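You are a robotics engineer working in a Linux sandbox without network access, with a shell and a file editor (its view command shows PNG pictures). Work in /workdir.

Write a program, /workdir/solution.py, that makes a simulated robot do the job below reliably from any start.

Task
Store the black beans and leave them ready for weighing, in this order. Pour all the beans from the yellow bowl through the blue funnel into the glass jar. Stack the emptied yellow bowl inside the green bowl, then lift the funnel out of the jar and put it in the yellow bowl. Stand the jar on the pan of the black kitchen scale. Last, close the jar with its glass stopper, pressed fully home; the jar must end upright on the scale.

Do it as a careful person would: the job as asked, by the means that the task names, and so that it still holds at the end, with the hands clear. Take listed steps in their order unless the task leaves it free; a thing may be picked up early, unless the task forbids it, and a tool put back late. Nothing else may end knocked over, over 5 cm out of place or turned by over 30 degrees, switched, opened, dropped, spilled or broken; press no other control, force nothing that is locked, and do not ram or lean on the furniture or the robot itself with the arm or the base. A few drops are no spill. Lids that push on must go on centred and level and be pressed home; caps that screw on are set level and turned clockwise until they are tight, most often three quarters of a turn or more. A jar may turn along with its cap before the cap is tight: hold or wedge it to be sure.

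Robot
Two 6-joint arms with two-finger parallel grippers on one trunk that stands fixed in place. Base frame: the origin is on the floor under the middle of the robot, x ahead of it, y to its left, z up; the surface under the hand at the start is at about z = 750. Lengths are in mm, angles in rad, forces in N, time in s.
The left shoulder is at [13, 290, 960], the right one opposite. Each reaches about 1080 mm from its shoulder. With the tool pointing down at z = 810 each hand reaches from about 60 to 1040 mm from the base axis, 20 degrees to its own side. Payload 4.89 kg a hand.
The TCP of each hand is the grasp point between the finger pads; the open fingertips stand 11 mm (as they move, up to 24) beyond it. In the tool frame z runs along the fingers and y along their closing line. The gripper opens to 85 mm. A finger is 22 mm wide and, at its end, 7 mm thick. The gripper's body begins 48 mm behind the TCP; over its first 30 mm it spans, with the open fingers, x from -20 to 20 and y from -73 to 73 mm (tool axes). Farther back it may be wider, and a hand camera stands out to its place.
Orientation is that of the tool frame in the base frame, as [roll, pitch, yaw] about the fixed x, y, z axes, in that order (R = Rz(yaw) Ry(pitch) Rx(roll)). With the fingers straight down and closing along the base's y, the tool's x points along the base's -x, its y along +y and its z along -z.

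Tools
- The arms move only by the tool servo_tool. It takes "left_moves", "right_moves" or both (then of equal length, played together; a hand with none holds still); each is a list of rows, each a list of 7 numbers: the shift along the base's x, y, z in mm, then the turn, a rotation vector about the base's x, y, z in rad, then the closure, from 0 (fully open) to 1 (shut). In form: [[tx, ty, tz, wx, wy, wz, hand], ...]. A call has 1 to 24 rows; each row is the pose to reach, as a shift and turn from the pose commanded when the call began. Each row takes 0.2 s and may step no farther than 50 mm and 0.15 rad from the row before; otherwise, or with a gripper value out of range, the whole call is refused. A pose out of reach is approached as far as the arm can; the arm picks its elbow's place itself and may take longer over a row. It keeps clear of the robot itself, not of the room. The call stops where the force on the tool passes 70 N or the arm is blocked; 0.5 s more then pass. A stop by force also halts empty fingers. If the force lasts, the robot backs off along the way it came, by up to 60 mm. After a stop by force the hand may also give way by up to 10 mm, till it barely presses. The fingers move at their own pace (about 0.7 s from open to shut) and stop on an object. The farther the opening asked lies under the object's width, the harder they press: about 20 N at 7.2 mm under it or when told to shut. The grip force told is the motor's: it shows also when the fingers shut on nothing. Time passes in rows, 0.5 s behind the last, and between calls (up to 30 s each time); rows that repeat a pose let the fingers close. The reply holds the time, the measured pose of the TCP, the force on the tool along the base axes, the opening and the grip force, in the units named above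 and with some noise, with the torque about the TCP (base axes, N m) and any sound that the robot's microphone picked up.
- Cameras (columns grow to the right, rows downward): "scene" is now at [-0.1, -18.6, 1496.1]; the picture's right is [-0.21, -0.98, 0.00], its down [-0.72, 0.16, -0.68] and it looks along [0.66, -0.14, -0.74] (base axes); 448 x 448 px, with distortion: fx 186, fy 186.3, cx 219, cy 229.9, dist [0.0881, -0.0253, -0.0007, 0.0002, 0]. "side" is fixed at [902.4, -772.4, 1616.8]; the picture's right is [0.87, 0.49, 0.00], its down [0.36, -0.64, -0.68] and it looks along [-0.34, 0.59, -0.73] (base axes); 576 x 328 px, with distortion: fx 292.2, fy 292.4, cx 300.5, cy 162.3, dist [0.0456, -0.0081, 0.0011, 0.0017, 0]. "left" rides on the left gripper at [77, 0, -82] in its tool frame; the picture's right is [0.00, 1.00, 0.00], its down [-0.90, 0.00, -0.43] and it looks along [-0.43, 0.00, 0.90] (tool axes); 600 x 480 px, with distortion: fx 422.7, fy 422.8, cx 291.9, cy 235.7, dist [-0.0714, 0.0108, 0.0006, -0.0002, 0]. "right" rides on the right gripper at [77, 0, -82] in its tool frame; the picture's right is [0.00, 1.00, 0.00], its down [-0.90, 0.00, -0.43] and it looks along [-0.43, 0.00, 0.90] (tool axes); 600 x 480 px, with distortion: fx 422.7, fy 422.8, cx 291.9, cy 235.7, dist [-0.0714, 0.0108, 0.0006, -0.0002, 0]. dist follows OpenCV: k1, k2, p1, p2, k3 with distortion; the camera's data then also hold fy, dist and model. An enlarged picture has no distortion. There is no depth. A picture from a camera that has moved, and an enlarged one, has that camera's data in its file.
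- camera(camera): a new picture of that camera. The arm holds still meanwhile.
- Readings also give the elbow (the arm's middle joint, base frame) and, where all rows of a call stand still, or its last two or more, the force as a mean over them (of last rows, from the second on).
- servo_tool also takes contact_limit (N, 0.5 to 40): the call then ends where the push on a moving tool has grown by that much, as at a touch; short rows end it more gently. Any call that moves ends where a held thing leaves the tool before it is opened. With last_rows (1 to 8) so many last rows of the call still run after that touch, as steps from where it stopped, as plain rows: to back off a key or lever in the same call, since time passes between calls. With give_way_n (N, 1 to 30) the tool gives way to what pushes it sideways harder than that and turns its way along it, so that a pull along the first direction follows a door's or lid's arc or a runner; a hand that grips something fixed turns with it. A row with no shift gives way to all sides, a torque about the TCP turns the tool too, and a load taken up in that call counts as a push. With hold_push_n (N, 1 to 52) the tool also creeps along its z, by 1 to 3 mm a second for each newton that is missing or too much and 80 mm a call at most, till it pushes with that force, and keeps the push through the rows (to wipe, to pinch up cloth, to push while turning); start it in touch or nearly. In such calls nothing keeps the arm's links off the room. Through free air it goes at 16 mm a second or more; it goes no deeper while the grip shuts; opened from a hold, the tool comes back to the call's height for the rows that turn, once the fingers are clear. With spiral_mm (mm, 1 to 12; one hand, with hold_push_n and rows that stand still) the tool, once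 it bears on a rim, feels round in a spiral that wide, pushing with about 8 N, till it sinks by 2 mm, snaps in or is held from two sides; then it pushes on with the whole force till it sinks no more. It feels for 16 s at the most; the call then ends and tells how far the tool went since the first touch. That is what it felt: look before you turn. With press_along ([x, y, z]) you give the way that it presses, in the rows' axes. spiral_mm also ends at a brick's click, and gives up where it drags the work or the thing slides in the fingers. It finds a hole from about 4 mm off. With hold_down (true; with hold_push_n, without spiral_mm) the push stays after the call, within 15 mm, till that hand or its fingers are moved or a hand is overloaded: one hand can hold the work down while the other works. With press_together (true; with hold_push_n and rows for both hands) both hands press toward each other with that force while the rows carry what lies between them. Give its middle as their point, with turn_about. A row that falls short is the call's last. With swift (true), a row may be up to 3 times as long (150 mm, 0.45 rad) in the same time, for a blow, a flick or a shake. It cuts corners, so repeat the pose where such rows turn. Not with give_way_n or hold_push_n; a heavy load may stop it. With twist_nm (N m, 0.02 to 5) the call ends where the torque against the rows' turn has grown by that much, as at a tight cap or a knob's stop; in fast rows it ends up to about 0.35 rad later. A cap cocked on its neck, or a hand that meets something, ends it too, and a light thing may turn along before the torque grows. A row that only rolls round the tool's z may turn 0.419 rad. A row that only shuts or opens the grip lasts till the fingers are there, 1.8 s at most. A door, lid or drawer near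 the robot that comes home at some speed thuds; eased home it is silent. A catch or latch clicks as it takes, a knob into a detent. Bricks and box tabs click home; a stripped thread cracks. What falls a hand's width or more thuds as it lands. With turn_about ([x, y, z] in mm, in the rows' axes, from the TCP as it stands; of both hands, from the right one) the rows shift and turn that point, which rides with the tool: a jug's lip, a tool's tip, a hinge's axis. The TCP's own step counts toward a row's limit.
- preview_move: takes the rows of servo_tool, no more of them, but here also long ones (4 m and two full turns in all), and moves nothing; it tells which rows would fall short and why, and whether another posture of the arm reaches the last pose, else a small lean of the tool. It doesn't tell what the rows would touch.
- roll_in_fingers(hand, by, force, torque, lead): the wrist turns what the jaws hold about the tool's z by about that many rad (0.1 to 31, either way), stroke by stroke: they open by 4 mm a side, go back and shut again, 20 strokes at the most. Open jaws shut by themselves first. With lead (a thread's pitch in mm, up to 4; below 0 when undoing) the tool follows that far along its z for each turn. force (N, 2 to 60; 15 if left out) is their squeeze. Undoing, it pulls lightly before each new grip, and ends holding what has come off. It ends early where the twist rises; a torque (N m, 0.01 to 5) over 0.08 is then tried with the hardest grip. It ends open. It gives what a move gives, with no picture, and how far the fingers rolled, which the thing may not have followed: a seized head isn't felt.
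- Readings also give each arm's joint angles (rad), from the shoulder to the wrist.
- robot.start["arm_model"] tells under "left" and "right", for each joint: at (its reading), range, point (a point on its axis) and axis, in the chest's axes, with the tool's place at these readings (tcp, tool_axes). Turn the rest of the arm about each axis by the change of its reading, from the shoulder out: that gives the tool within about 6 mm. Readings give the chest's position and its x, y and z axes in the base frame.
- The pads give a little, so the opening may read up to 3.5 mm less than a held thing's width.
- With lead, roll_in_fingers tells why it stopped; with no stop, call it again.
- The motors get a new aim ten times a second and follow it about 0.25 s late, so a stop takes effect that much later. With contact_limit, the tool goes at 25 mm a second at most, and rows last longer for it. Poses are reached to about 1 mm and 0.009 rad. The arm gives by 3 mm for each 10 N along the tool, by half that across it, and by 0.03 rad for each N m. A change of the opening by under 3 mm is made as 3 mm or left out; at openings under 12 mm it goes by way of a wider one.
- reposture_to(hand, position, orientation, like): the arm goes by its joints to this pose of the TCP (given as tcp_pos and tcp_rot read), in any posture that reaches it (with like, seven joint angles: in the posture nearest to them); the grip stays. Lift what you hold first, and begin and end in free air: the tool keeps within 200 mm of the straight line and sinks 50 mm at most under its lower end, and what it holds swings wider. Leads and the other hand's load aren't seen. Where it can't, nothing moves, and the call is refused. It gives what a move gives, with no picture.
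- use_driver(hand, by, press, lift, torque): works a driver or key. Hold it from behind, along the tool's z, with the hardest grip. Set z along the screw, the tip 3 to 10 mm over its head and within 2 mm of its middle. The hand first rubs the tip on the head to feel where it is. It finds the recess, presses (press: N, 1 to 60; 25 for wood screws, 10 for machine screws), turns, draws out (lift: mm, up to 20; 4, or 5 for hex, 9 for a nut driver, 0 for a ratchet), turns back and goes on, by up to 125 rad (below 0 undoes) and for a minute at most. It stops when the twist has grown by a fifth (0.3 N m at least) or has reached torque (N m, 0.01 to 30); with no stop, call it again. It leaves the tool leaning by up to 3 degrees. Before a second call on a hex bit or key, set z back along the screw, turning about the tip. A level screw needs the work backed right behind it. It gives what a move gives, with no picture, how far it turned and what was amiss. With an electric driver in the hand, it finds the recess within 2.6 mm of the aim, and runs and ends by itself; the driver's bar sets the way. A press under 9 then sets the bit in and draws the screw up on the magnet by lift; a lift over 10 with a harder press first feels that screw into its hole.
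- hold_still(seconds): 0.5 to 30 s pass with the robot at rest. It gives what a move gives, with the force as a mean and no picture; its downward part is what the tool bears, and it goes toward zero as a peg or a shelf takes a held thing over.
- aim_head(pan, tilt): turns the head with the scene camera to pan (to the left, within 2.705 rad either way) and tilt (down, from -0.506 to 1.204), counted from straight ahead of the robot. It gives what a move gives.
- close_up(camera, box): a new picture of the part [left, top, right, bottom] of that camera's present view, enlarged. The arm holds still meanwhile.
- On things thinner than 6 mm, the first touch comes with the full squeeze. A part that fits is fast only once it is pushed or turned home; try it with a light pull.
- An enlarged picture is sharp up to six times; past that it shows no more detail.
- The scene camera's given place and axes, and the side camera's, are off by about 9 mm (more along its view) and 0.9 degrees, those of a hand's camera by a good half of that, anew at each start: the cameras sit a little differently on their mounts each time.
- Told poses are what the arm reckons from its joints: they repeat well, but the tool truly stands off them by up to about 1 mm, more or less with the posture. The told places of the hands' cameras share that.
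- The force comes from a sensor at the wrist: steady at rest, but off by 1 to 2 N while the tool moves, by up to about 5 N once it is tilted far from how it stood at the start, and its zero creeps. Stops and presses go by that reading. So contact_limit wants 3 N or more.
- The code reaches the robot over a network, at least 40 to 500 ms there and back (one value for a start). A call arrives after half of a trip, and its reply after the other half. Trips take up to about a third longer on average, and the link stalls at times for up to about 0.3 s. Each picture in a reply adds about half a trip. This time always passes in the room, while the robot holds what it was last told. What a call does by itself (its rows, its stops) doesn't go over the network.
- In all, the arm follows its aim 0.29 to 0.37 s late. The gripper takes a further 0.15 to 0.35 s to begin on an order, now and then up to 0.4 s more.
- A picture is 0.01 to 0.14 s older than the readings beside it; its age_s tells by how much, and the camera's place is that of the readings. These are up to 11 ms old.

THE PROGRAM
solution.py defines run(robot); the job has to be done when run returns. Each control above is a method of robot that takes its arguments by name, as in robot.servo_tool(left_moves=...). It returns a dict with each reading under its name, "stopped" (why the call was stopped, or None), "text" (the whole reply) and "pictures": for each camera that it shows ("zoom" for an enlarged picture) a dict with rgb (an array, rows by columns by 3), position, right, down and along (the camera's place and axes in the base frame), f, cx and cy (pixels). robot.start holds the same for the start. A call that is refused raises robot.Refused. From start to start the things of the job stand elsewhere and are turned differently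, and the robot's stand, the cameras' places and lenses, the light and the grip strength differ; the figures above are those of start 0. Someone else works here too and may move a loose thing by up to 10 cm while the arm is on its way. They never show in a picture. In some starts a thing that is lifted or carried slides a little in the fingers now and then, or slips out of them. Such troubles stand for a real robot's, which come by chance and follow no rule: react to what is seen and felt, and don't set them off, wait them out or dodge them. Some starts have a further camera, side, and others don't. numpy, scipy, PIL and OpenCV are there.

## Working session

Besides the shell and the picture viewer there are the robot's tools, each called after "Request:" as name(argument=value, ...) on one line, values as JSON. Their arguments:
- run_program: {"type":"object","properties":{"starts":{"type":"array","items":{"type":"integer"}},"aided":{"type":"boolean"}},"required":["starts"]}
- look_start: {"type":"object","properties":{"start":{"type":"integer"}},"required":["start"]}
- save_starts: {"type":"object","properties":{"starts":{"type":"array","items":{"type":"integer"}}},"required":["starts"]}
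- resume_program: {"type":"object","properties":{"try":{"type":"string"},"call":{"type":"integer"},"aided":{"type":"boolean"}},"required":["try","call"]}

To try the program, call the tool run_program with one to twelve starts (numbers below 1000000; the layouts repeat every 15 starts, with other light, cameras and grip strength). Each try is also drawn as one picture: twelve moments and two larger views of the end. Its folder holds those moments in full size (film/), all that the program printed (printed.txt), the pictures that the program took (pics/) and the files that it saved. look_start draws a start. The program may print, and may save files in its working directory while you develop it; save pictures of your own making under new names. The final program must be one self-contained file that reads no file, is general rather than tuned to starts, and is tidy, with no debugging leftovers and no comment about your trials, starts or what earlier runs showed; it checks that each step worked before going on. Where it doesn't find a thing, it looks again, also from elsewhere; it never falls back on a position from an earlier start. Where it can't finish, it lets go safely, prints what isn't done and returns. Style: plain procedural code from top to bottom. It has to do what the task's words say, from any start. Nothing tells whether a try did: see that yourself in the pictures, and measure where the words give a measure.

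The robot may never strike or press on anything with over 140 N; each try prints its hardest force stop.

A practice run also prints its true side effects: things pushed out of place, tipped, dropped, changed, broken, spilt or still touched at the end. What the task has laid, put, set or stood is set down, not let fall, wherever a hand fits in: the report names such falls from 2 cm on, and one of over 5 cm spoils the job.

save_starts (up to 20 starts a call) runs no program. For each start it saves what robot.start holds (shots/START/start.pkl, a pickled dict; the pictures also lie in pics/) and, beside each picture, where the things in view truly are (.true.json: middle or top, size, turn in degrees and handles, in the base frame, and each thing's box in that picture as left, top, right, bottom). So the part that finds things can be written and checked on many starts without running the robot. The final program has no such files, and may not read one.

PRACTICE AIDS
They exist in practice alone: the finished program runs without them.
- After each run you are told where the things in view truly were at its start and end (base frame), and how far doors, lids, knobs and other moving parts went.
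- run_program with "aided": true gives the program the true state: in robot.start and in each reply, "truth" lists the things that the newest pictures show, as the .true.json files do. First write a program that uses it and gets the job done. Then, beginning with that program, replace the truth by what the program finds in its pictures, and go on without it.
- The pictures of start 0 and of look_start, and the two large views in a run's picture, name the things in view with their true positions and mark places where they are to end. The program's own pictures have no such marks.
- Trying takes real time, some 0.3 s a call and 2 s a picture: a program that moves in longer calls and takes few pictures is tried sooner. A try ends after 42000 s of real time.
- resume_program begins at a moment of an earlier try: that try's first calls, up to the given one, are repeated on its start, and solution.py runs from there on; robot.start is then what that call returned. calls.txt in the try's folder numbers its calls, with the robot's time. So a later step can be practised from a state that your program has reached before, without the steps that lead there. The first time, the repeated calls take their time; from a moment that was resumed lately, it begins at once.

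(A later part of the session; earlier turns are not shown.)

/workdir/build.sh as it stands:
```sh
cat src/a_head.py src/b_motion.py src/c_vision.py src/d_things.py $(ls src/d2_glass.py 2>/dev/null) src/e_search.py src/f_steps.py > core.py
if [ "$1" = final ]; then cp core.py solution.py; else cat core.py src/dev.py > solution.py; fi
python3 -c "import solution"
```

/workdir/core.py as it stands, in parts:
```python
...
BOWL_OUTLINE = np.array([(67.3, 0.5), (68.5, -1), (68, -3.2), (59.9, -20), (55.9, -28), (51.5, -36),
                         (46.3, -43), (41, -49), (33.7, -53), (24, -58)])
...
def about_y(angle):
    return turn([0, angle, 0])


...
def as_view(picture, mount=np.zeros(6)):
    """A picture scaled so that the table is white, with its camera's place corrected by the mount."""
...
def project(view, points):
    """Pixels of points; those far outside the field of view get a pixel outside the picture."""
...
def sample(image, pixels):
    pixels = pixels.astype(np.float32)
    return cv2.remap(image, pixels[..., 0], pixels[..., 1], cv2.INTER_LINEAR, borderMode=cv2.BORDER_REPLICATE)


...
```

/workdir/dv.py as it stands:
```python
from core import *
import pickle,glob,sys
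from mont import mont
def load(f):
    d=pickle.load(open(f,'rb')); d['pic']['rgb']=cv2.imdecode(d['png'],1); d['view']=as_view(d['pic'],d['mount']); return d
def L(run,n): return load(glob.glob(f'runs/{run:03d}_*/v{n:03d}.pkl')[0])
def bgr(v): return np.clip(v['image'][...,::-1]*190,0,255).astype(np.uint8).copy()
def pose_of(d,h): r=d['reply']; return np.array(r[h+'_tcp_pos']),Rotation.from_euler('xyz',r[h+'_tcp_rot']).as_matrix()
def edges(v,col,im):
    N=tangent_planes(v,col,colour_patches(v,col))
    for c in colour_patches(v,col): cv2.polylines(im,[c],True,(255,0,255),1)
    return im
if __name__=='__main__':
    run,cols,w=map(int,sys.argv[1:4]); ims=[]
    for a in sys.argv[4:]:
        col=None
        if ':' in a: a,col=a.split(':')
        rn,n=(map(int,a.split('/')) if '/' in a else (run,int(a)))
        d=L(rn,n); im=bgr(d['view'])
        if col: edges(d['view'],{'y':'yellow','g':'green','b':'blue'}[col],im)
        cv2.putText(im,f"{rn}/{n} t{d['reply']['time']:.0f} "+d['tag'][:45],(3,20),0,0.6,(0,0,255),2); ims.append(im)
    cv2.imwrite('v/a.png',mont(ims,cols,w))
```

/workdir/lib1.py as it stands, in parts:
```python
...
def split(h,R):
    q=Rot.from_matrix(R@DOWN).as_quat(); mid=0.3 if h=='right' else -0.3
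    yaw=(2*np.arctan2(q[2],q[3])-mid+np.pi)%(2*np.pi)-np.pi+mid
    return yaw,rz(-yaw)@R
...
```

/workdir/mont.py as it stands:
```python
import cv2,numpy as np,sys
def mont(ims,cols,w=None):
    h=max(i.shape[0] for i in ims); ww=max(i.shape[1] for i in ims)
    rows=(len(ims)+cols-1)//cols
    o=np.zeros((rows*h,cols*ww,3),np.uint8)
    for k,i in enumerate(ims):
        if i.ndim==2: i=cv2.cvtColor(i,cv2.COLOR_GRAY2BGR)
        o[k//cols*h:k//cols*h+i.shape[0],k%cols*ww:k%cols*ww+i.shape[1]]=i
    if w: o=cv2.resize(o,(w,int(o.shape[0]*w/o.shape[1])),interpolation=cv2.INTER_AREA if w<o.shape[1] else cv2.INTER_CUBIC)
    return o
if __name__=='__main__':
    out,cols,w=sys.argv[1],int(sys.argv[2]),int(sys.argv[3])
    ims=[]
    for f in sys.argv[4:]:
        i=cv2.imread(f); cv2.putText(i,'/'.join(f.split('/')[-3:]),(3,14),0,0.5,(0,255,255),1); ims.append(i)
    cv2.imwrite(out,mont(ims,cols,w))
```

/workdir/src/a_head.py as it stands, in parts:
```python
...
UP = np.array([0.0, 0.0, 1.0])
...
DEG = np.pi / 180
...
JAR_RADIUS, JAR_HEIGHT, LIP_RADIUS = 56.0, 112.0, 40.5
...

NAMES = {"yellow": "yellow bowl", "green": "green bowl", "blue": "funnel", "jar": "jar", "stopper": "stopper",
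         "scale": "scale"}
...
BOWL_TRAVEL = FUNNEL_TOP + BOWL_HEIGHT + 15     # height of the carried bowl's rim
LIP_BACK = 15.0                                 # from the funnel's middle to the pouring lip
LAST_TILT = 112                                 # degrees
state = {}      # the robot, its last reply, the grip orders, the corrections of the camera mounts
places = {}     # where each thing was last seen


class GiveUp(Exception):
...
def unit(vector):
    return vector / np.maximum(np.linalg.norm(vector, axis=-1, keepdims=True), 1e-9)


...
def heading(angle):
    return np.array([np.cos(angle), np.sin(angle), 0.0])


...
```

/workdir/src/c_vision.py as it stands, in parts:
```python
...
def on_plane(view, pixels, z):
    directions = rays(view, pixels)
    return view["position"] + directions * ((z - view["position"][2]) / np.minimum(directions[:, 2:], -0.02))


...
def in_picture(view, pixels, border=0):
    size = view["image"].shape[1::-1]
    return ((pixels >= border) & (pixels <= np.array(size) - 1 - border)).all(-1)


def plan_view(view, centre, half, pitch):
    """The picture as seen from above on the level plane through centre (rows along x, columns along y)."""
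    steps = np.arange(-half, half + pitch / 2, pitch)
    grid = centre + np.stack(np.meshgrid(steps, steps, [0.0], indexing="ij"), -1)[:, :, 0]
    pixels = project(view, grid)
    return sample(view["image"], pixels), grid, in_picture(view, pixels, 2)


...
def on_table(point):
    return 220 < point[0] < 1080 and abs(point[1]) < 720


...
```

View /workdir/v/a.png

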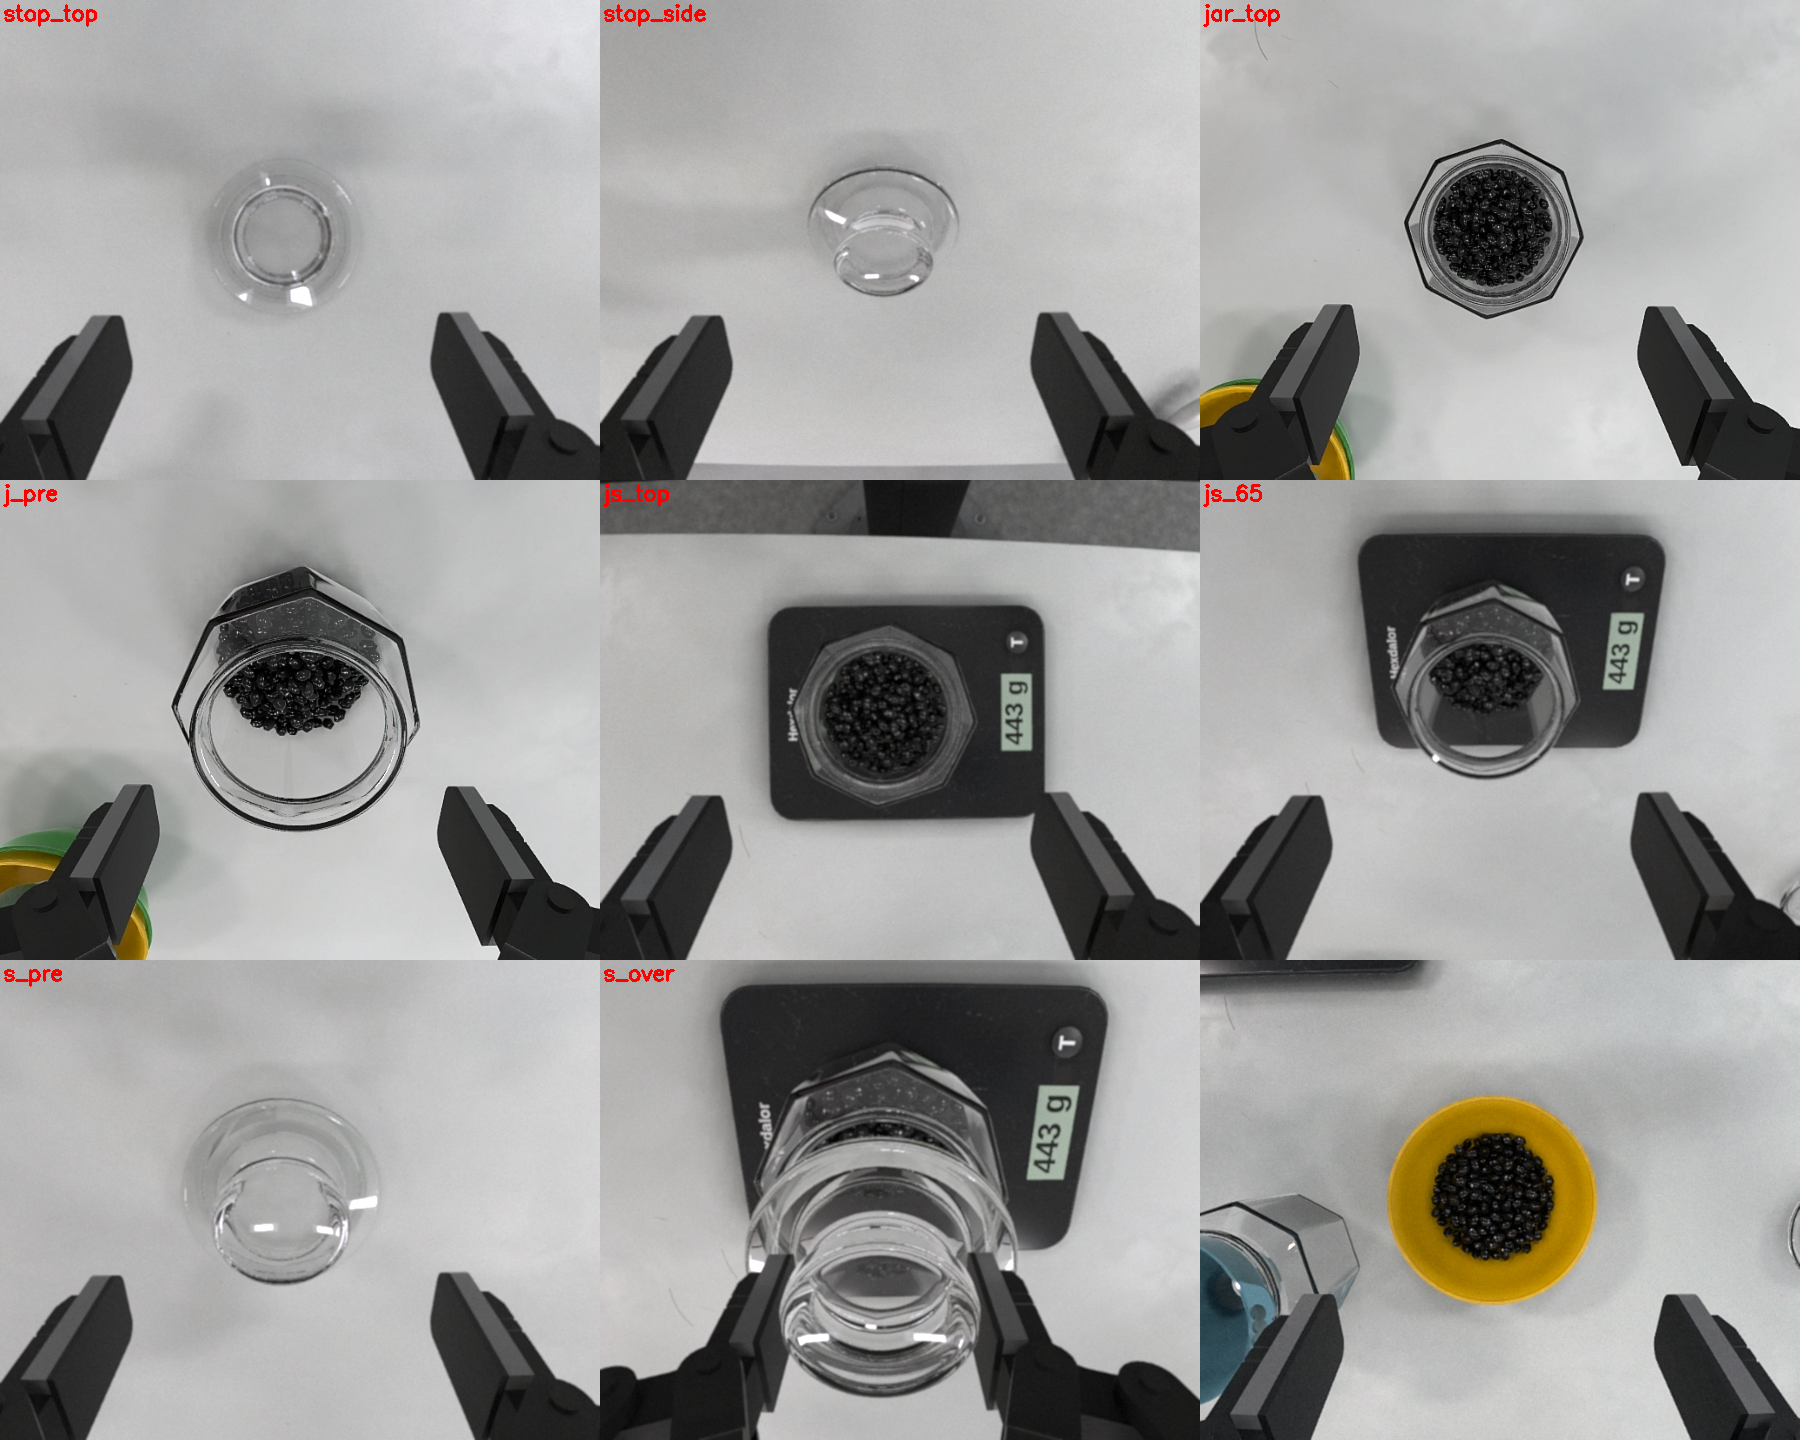

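```bash
cd /workdir && cat > t4.py <<'E'
from dv import *
def P(d,n):
    r=pickle.load(open(f'runs/{d}/{n}.pkl','rb')); k=list(r['pictures'])[0]
    return r['pictures'][k],k,{t['name']:t for t in r.get('truth') or []}
if __name__=='__main__':
  for d,ns in (('002_start9',['stop_top','stop_side','stop_side2']),('005_start9',['jar_top','jar_65','jar_45','j_pre','js_top','js_65','s_pre','s_up','s_over','side0','side1','side2','side3','closed'])):
    for n in ns:
        p,k,t=P(d,n); print(n,k,np.round(p['position']),np.round(p['along'],2),{a:(b.get('centre'),b.get('size')) for a,b in t.items() if a.startswith('glass')})
E
python3 t4.py; python3 - <<'E'
from t4 import *
ims=[]
for n in ['s_up','side0','side1','side2','side3','closed']:
    i=bgr(as_view(P('005_start9',n)[0])); cv2.putText(i,n,(3,20),0,0.7,(0,0,255),2); ims.append(i)
cv2.imwrite('v/a.png',mont(ims,3,1800))
E
```

```text
stop_top left [646. 314. 991.] [ 0.01 -0.   -1.  ] {'glass jar': ([673.0, -28.0, 806.0], [110.0, 110.0, 112.0]), 'glass stopper': ([648.0, 313.0, 772.0], [83.0, 83.0, 44.0])}
stop_side left [492. 313. 940.] [ 0.68  0.   -0.73] {'glass jar': ([673.0, -28.0, 806.0], [110.0, 110.0, 112.0]), 'glass stopper': ([648.0, 313.0, 772.0], [83.0, 83.0, 44.0])}
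stop_side2 left [363. 314. 937.] [ 0.86  0.   -0.5 ] {'glass jar': ([673.0, -28.0, 806.0], [110.0, 110.0, 112.0]), 'glass stopper': ([648.0, 313.0, 772.0], [83.0, 83.0, 44.0])}
jar_top right [ 665.  -29. 1081.] [ 0.04  0.01 -1.  ] {'glass jar': ([673.0, -28.0, 806.0], [110.0, 110.0, 112.0]), 'glass stopper': ([648.0, 313.0, 772.0], [83.0, 83.0, 44.0])}
jar_65 right [ 580.  -28. 1060.] [ 0.43 -0.   -0.9 ] {'glass jar': ([673.0, -28.0, 806.0], [110.0, 110.0, 112.0]), 'glass stopper': ([648.0, 313.0, 772.0], [83.0, 83.0, 44.0])}
jar_45 right [ 518.  -27. 1018.] [ 0.7  -0.   -0.71] {'glass jar': ([673.0, -28.0, 806.0], [110.0, 110.0, 112.0]), 'glass stopper': ([648.0, 313.0, 772.0], [83.0, 83.0, 44.0])}
j_pre right [596. -28. 992.] [ 0.43  0.   -0.9 ] {'glass jar': ([673.0, -28.0, 806.0], [110.0, 110.0, 112.0]), 'glass stopper': ([648.0, 313.0, 772.0], [83.0, 83.0, 44.0])}
js_top left [ 362.  -50. 1098.] [ 0.03  0.   -1.  ] {'glass jar': ([369.0, -50.0, 824.0], [110.0, 110.0, 112.0])}
js_65 left [ 275.  -50. 1078.] [ 0.43 -0.   -0.9 ] {'glass jar': ([369.0, -50.0, 824.0], [110.0, 110.0, 112.0])}
s_pre left [571. 313. 925.] [ 0.43  0.   -0.9 ] {'glass jar': ([369.0, -50.0, 824.0], [110.0, 110.0, 112.0]), 'glass stopper': ([648.0, 313.0, 772.0], [83.0, 83.0, 44.0])}
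s_up left [ 571.  313. 1022.] [ 0.43  0.   -0.9 ] {'glass jar': ([369.0, -50.0, 824.0], [110.0, 110.0, 112.0]), 'glass stopper': ([647.0, 313.0, 920.0], [83.0, 83.0, 44.0])}
s_over left [ 293.  -50. 1017.] [ 0.43  0.   -0.9 ] {'glass jar': ([369.0, -50.0, 824.0], [110.0, 110.0, 112.0]), 'glass stopper': ([370.0, -50.0, 916.0], [83.0, 83.0, 44.0])}
side0 right [ 370. -340.  958.] [ 0.01  0.97 -0.26] {'glass jar': ([369.0, -50.0, 824.0], [110.0, 110.0, 112.0]), 'glass stopper': ([370.0, -50.0, 916.0], [83.0, 83.0, 44.0])}
side1 right [ 370. -339.  958.] [ 0.01  0.97 -0.26] {'glass jar': ([370.0, -50.0, 824.0], [110.0, 110.0, 112.0]), 'glass stopper': ([370.0, -50.0, 890.0], [83.0, 83.0, 44.0])}
side2 right [ 369. -339.  958.] [ 0.01  0.97 -0.26] {'glass jar': ([370.0, -50.0, 824.0], [110.0, 110.0, 112.0]), 'glass stopper': ([370.0, -50.0, 888.0], [83.0, 83.0, 44.0])}
side3 right [ 370. -339.  958.] [ 0.01  0.97 -0.26] {'glass jar': ([370.0, -50.0, 824.0], [110.0, 110.0, 112.0]), 'glass stopper': ([370.0, -50.0, 888.0], [83.0, 83.0, 44.0])}
closed left [ 293.  -50. 1029.] [ 0.43  0.   -0.9 ] {'glass jar': ([370.0, -50.0, 824.0], [110.0, 110.0, 112.0]), 'glass stopper': ([370.0, -50.0, 888.0], [83.0, 83.0, 44.0])}
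```

View /workdir/v/a.png

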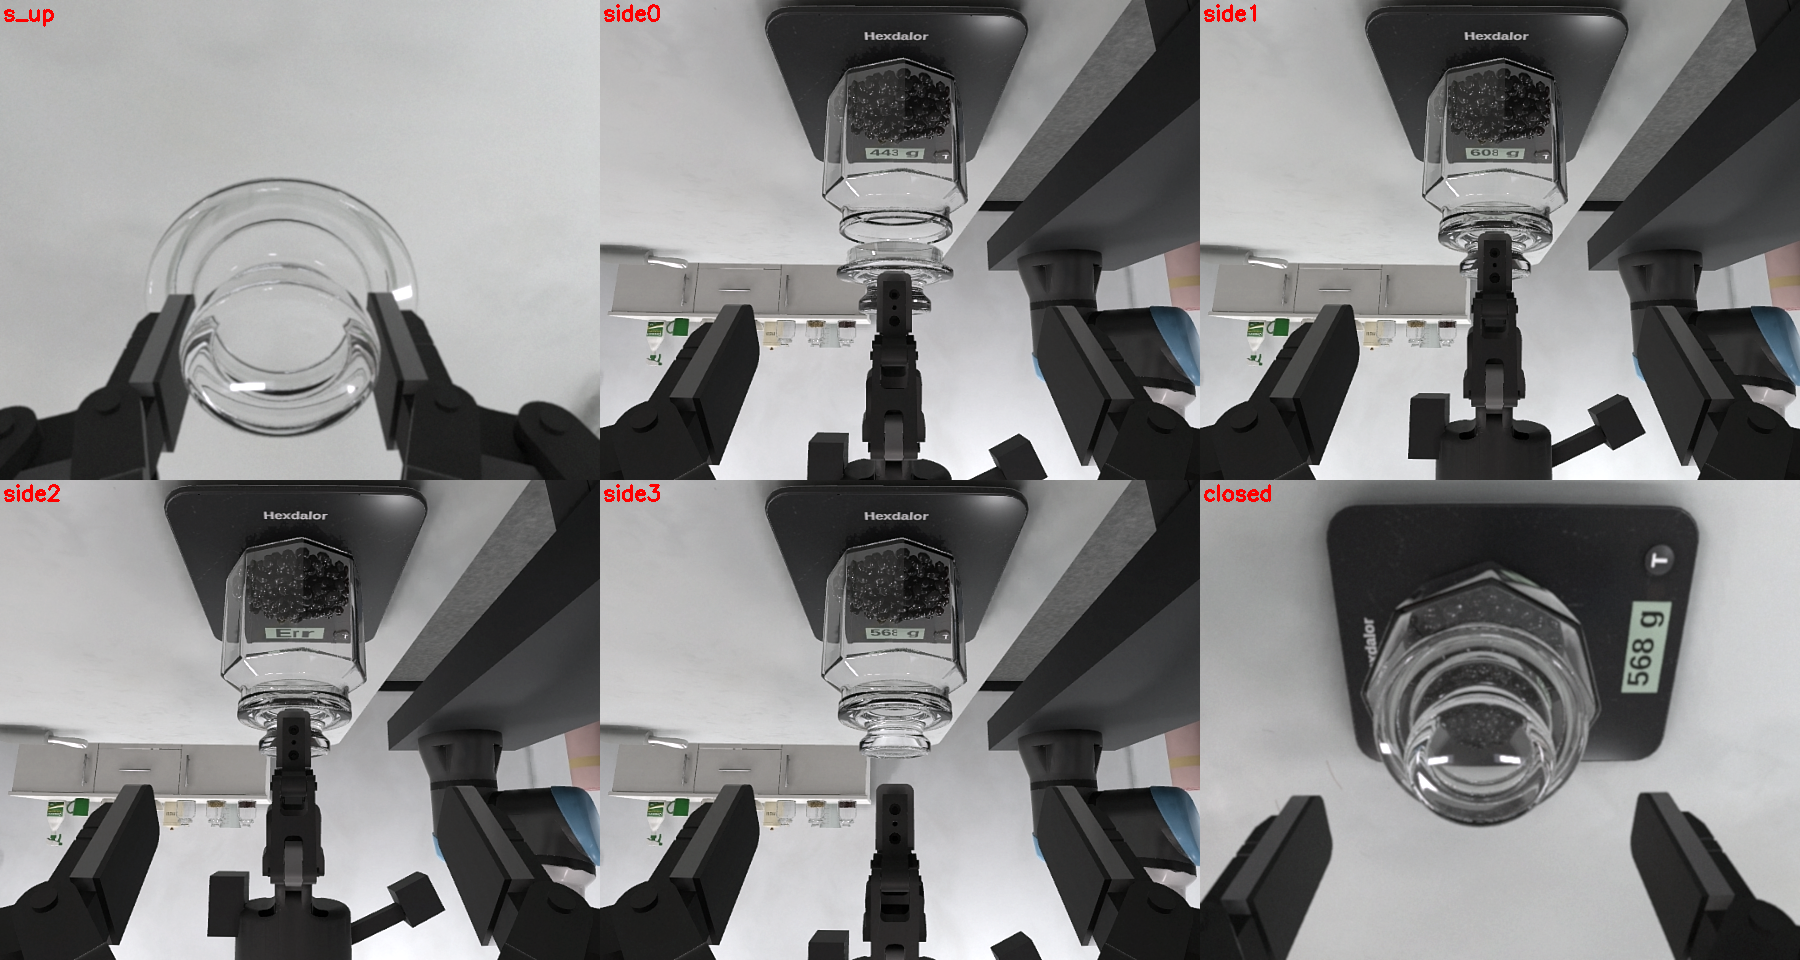

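```bash
cd /workdir && cat > t5.py <<'E'
from t4 import *
def field(view,sig=1.0,eps=0.012):
    g=np.log(cv2.GaussianBlur(view['image'].mean(2),(0,0),sig)+0.15)
    gx,gy=cv2.Sobel(g,cv2.CV_32F,1,0,scale=1/8),cv2.Sobel(g,cv2.CV_32F,0,1,scale=1/8)
    d=gx*gx+gy*gy+eps**2
    o=np.dstack([(gx*gx-gy*gy)/d,2*gx*gy/d])
    return cv2.GaussianBlur(o,(0,0),1.0)
A=np.arange(72)*5*DEG; S=np.c_[np.cos(A),np.sin(A),0*A]
def score(view,F,c,r):
    px=project(view,c[...,None,:]+r*S); t=unit(np.roll(px,-1,-2)-np.roll(px,1,-2))
    f=sample(F,px.reshape(-1,72,2)).reshape(px.shape)
    return (-(f[...,0]*(t[...,0]**2-t[...,1]**2)+f[...,1]*2*t[...,0]*t[...,1])).mean(-1)
if __name__=='__main__':
  ims=[]
  for d,n,name in [('002_start9','stop_top','glass stopper'),('002_start9','stop_side','glass stopper'),('002_start9','stop_side2','glass stopper'),('005_start9','s_pre','glass stopper'),('005_start9','s_up','glass stopper'),('005_start9','side0','glass stopper'),
    ('005_start9','jar_top','glass jar'),('005_start9','jar_65','glass jar'),('005_start9','jar_45','glass jar'),('005_start9','j_pre','glass jar'),('005_start9','js_65','glass jar'),('005_start9','side0','glass jar')]:
    p,k,t=P(d,n); v=as_view(p); F=field(v); top=np.array(t[name]['centre'])+UP*t[name]['size'][2]/2
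    R=np.arange(15,50,0.5); Z=np.arange(5,-50,-0.5)
    best=None
    side=np.cross(UP,v['axes'][:,2]); side=unit(side) if np.linalg.norm(side)>0.1 else np.array([0,1.,0]); fw=np.cross(side,UP)
    for a in np.arange(-6,6.1,0.5):
      for b in (np.arange(-6,6.1,0.5) if 'top' in n else [0]):
        c=top+side*a+fw*b
        m=np.array([score(v,F,c+(Z if 'top' not in n else Z[::20])[:,None]*UP,r) for r in R]).T
        s=np.sort(m.ravel())[-20:].mean()
        if best is None or s>best[0]: best=s,c
    m=np.array([score(v,F,best[1]+Z[:,None]*UP,r) for r in R]).T
    i,j=np.unravel_index(m.argmax(),m.shape); print(n,name,(best[1]-top).round(1),R[j],Z[i],m.max().round(2))
    im=cv2.applyColorMap(cv2.resize(np.clip(m*280,0,255).astype(np.uint8),None,fx=4,fy=4,interpolation=0),cv2.COLORMAP_JET)
    for r in (20,30,40): cv2.line(im,((r-15)*8+2,0),((r-15)*8+2,999),(255,255,255))
    for z in (0,10,20,30,40): cv2.line(im,(0,(z+5)*8+2),(999,(z+5)*8+2),(255,255,255))
    cv2.putText(im,n,(3,20),0,0.7,(255,255,255),2); ims.append(im)
  cv2.imwrite('v/a.png',mont(ims,6))
E
python3 t5.py
```

```text
stop_top glass stopper [-0.5 -5.   0. ] 24.5 -14.5 0.78
stop_side glass stopper [ 3.5 -4.5  0. ] 26.0 -4.5 0.65
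stop_side2 glass stopper [ 6. -5.  0.] 26.5 -3.0 0.57
s_pre glass stopper [ 0. -4.  0.] 25.5 -6.5 0.61
s_up glass stopper [ 0. -3.  0.] 25.5 -1.5 0.75
side0 glass stopper [ 2. -0.  0.] 15.5 -35.0 0.62
jar_top glass jar [-3.  1.  0.] 42.0 -49.0 0.89
jar_65 glass jar [0.  1.5 0. ] 38.5 -6.5 0.89
jar_45 glass jar [0. 2. 0.] 40.5 -4.0 0.87
j_pre glass jar [-0.  3.  0.] 39.0 -4.0 0.89
js_65 glass jar [-0. -4.  0.] 39.0 -1.0 0.83
side0 glass jar [-0.5  0.   0. ] 18.5 -12.5 0.66
```

View /workdir/v/a.png

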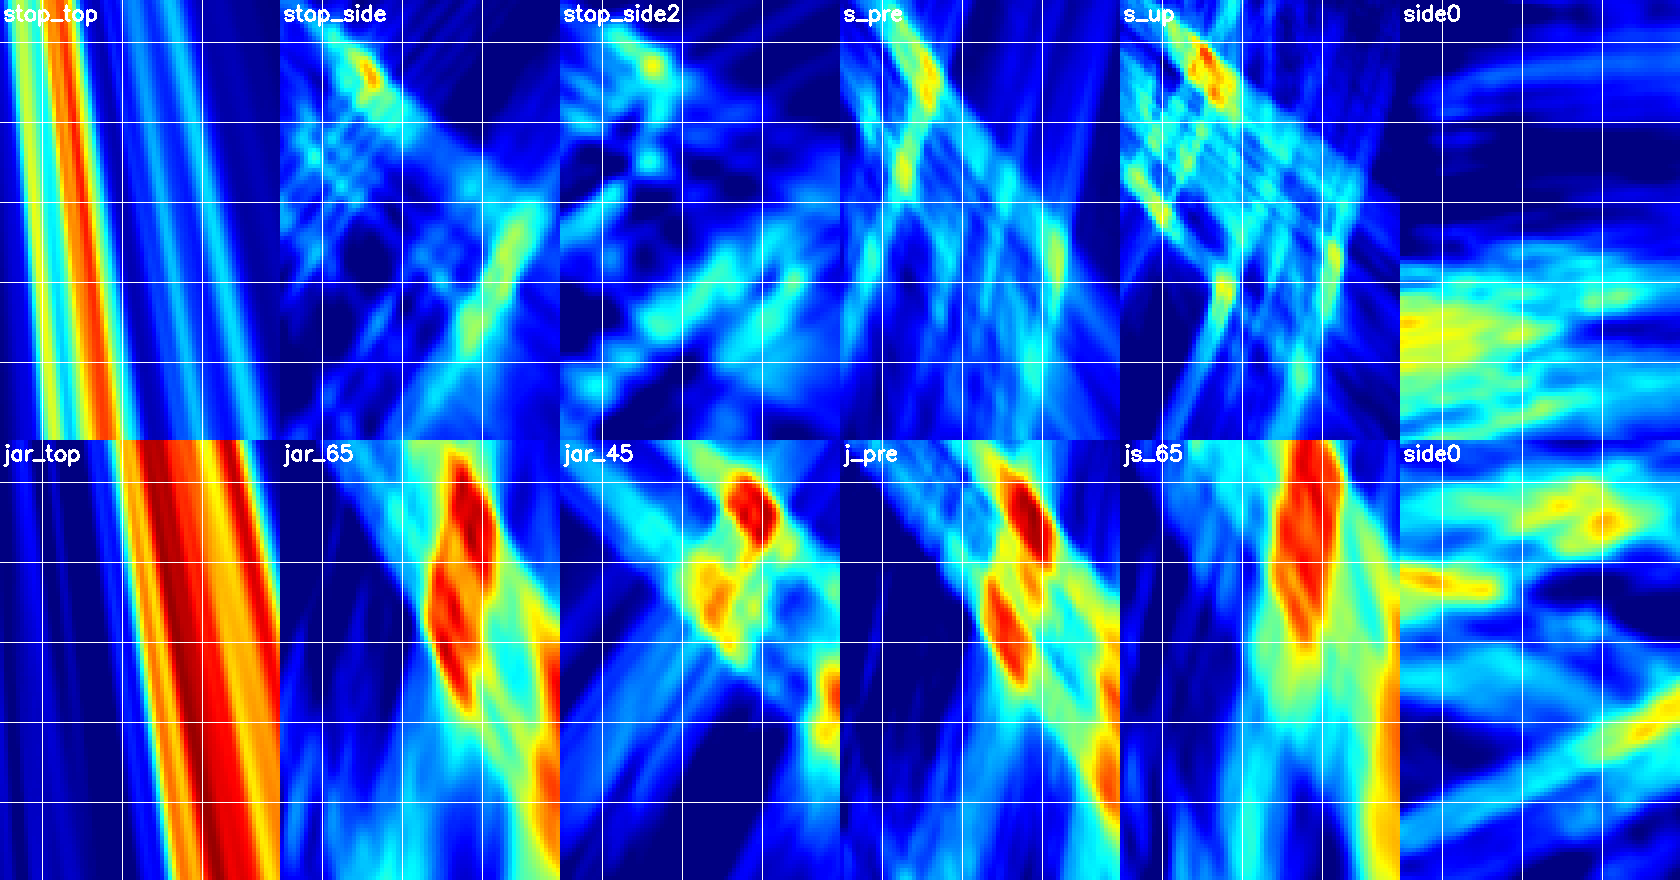

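```bash
cd /workdir && python3 - <<'E'
from core import *
prof=np.concatenate([np.linspace(BOWL_OUTLINE[i],BOWL_OUTLINE[i+1],12) for i in range(len(BOWL_OUTLINE)-1)])
A=np.arange(360)*DEG
pts=np.stack([prof[:,0,None]*np.cos(A),prof[:,0,None]*np.sin(A),prof[:,1,None]+0*A],-1).reshape(-1,3)
for back in (10,15,18,22):
  o=[]
  for t in (0,15,30,45,55,62,68,75,80,90,100,112):
    p=(pts-[68,0,0])@about_y(t*DEG).T-[back,0,0]
    r=np.hypot(p[:,0],p[:,1]); m=(r>39)&(r<70)
    o.append(round(-p[m,2].min(),1))
  print(back,o)
E
grep -n "" runs/008*/calls.txt | sed -n 60,100p | cut -c1-150
```

```text
10 [np.float64(58.0), np.float64(44.6), np.float64(28.9), np.float64(15.6), np.float64(7.1), np.float64(2.5), np.float64(-0.7), np.float64(-4.3), np.float64(-6.9), np.float64(-10.7), np.float64(-11.2), np.float64(-11.4)]
15 [np.float64(58.0), np.float64(44.0), np.float64(28.9), np.float64(15.6), np.float64(7.1), np.float64(2.5), np.float64(-0.2), np.float64(-3.3), np.float64(-5.4), np.float64(-9.5), np.float64(-9.9), np.float64(-10.2)]
18 [np.float64(58.0), np.float64(43.4), np.float64(28.9), np.float64(15.4), np.float64(7.1), np.float64(2.5), np.float64(-0.0), np.float64(-2.6), np.float64(-4.5), np.float64(-8.4), np.float64(-9.3), np.float64(-9.6)]
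22 [np.float64(58.0), np.float64(42.5), np.float64(28.9), np.float64(15.2), np.float64(7.1), np.float64(2.5), np.float64(0.2), np.float64(-2.0), np.float64(-3.6), np.float64(-6.7), np.float64(-7.8), np.float64(-8.4)]
60:60 102.8 s servo_tool
61:61 106.1 s servo_tool
62:62 110.4 s servo_tool
63:63 110.7 s camera
64:64 111.1 s camera
65:65 113.4 s servo_tool
66:66 115.7 s servo_tool
67:67 116.0 s camera
68:68 116.4 s camera
69:69 118.7 s servo_tool
70:70 119.0 s camera
71:71 119.4 s camera
72:72 124.3 s servo_tool
73:73 124.6 s camera
74:74 125.0 s camera
75:75 129.5 s servo_tool
76:76 129.8 s camera
77:77 130.2 s camera
78:78 133.1 s servo_tool
79:79 133.4 s camera
80:80 133.8 s camera
81:81 137.1 s servo_tool
82:82 137.4 s camera
83:83 137.8 s camera
84:84 141.1 s servo_tool
85:85 141.3 s camera
86:86 141.8 s camera
87:87 145.1 s servo_tool
88:88 145.3 s camera
89:89 145.7 s camera
90:90 148.8 s servo_tool
91:91 149.0 s camera
92:92 149.5 s camera
93:93 152.8 s servo_tool
94:94 153.1 s camera
95:95 153.4 s camera
96:96 156.6 s servo_tool
97:97 156.9 s camera
98:98 157.3 s camera
99:99 160.6 s servo_tool
100:100 160.9 s camera
```

```bash
cd /workdir && cat > src/d2_glass.py <<'E'
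# ---------------------------------------------------------------- glass things

def edge_field(view):
    """The directions of a picture's edges as doubled angles; faint and strong edges count nearly alike."""
    grey = np.log(cv2.GaussianBlur(view["image"].mean(2), (0, 0), 1.0) + 0.15)
    gx, gy = cv2.Sobel(grey, cv2.CV_32F, 1, 0, scale=0.125), cv2.Sobel(grey, cv2.CV_32F, 0, 1, scale=0.125)
    power = gx * gx + gy * gy
    power += (0.004 + 2.5 * np.sqrt(np.median(power))) ** 2
    return cv2.GaussianBlur(np.dstack([gy * gy - gx * gx, -2 * gx * gy]) / power[..., None], (0, 0), 1.0)


def ring_scores(view, field, rings, centres, count=72):
    """For each centre, how well the picture's edges follow level rings (radius, height, weight) around it."""
    spokes = np.array([heading(angle) for angle in np.arange(count) * 2 * np.pi / count])
    total = 0
    for radius, height, weight in rings:
        pixels = project(view, centres[:, None] + radius * spokes + height * UP)
        x, y = np.moveaxis(unit(np.roll(pixels, -1, 1) - np.roll(pixels, 1, 1)), -1, 0)
        seen = sample(field, pixels) * in_picture(view, pixels, 2)[..., None]
        total = total + weight * np.mean(seen[..., 0] * (x * x - y * y) + seen[..., 1] * 2 * x * y, 1)
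    return total


def fit_rings(view, field, rings, centre):
    """The best place for the rings on the level plane near centre, and its score."""
    for pitch in (1.5, 0.4):
        steps = np.arange(-4, 5) * pitch
        centres = centre + np.stack(np.meshgrid(steps, steps, [0.0]), -1).reshape(-1, 3)
        scores = ring_scores(view, field, rings, centres)
        centre = centres[scores.argmax()]
    return centre, scores.max()


def looks_like_glass(view, name, top):
    """Colourless, and dark with beans at the bottom (the jar) or pale all through (the stopper)."""
    depth = JAR_HEIGHT - 12 if name == "jar" else 20
    patch = plan_view(view, top - depth * UP, 24, 2)[0].reshape(-1, 3)
    dark = np.mean(patch.max(1) < 0.5)
    return np.percentile(np.ptp(patch, axis=1), 75) < 0.1 and (dark > 0.5 if name == "jar" else dark < 0.5)


def find_glass(view, name, z, least=0.3):
    """The middle of the top of the jar or the stopper in a picture, if it is at height z; else None."""
    field, rings = edge_field(view), GLASS_RINGS[name]
    rows, columns = field.shape[:2]
    centres = on_plane(view, np.mgrid[0:columns:4, 0:rows:4].reshape(2, -1).T, z)
    centres = centres[on_table(centres.T)][:32000]
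    if len(centres) == 0:
        return None
    scores, best = ring_scores(view, cv2.GaussianBlur(field, (0, 0), 1.5), rings[:2], centres, 24), None
    for _ in range(8):
        guess = centres[scores.argmax()]
        scores[np.linalg.norm(centres - guess, axis=1) < 9] = -1
        centre, score = fit_rings(view, field, rings, guess)
        if score > least and looks_like_glass(view, name, centre):
            best, least = centre, score
    return best


E
python3 - <<'E'
import re
p='/workdir/src/a_head.py'; s=open(p).read()
s=s.replace('''NAMES = {''','''# Rings that show on the glass things: (radius, height from the middle of the top, weight).
GLASS_RINGS = {"jar": ((39.5, -4, 0.6), (35.5, -17, 0.4)), "stopper": ((25, -6, 0.5), (41.5, -27, 0.5))}

NAMES = {''')
s=s.replace('LIP_BACK = 15.0 ','LIP_BACK = 18.0 ')
s=s.replace('''places = {}     # where each thing was last seen
''','''places = {}     # where each thing was last seen
heights = {}    # how high each thing's top stands by now
''')
open(p,'w').write(s)
p='/workdir/src/c_vision.py'; s=open(p).read()
s=s.replace('return 220 < point[0] < 1080 and abs(point[1]) < 720','return (np.abs(point[0] - 650) < 430) & (np.abs(point[1]) < 720)')
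open(p,'w').write(s)
E
cat > t6.py <<'E'
from t4 import *
import time
for d,n,name in [('002_start9','stop_top','glass stopper'),('002_start9','stop_side','glass stopper'),('002_start9','stop_side2','glass stopper'),('005_start9','s_pre','glass stopper'),
    ('005_start9','jar_top','glass jar'),('005_start9','jar_65','glass jar'),('005_start9','jar_45','glass jar'),('005_start9','j_pre','glass jar'),('005_start9','js_top','glass jar'),('005_start9','js_65','glass jar'),('005_start9','s_over','glass jar'),('005_start9','side0','glass jar')]:
    p,k,t=P(d,n); v=as_view(p); top=np.array(t[name]['centre'])+UP*t[name]['size'][2]/2; nm=name.split()[1]
    t0=time.time(); f=find_glass(v,nm,top[2],0.1); dt=time.time()-t0
    print(n,None if f is None else ((f-top).round(1),fit_rings(v,edge_field(v),GLASS_RINGS[nm],f)[1].round(2)),round(dt,2))
for n in range(1,20):
    d=L(8,n); v=d['view']; f=find_glass(v,'stopper',794,0.1)
    print(n,None if f is None else ((f-[698,263,794]).round(1),fit_rings(v,edge_field(v),GLASS_RINGS['stopper'],f)[1].round(2)),project(v,[698,263,794]).round())
E
sh build.sh; python3 t6.py
```

```text
stop_top (array([-0.6, -5.6,  0. ]), np.float64(0.45)) 0.24
stop_side (array([ 2.6, -3.9,  0. ]), np.float64(0.49)) 0.25
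stop_side2 (array([10.4, -3.9,  0. ]), np.float64(0.38)) 0.18
s_pre (array([-0.5, -4. ,  0. ]), np.float64(0.56)) 0.23
jar_top (array([-1.8,  1.8,  0. ]), np.float64(0.82)) 0.22
jar_65 (array([-0.2,  2.7,  0. ]), np.float64(0.84)) 0.23
jar_45 (array([2.2, 1.6, 0. ]), np.float64(0.78)) 0.2
j_pre (array([-0.1,  2.6,  0. ]), np.float64(0.85)) 0.18
js_top (array([ 0.6, -4.7,  0. ]), np.float64(0.65)) 0.18
js_65 (array([ 1.7, -4.3,  0. ]), np.float64(0.77)) 0.19
s_over (array([19.5, -6.3,  0. ]), np.float64(0.46)) 0.23
side0 None 0.15
1 None [652. 272.]
2 (array([4.3, 4.2, 0. ]), np.float64(0.4)) [552. 100.]
3 (array([ 347.3, -145.9,    0. ]), np.float64(0.42)) [658.  84.]
4 (array([  10.6, -425.8,    0. ]), np.float64(0.2)) [452. 518.]
5 None [869.  93.]
6 None [  526. -1204.]
7 (array([   8.6, -393. ,    0. ]), np.float64(0.23)) [  83. -132.]
8 (array([-1. , -0.1,  0. ]), np.float64(0.35)) [294. 238.]
9 None [658. 272.]
10 (array([-1.1,  5.7,  0. ]), np.float64(0.3)) [459. 351.]
11 (array([370.2, 207.1,   0. ]), np.float64(0.49)) [474. 325.]
12 None [ 83. 490.]
13 None [186. 494.]
14 None [  720. -1102.]
15 (array([  17.6, -394.9,    0. ]), np.float64(0.29)) [556. -88.]
16 None [ 821. -787.]
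17 None [ 585. -256.]
18 (array([  12.1, -386.2,    0. ]), np.float64(0.24)) [547. -67.]
19 (array([224.5, 189.4,   0. ]), np.float64(0.46)) [207. 367.]
```

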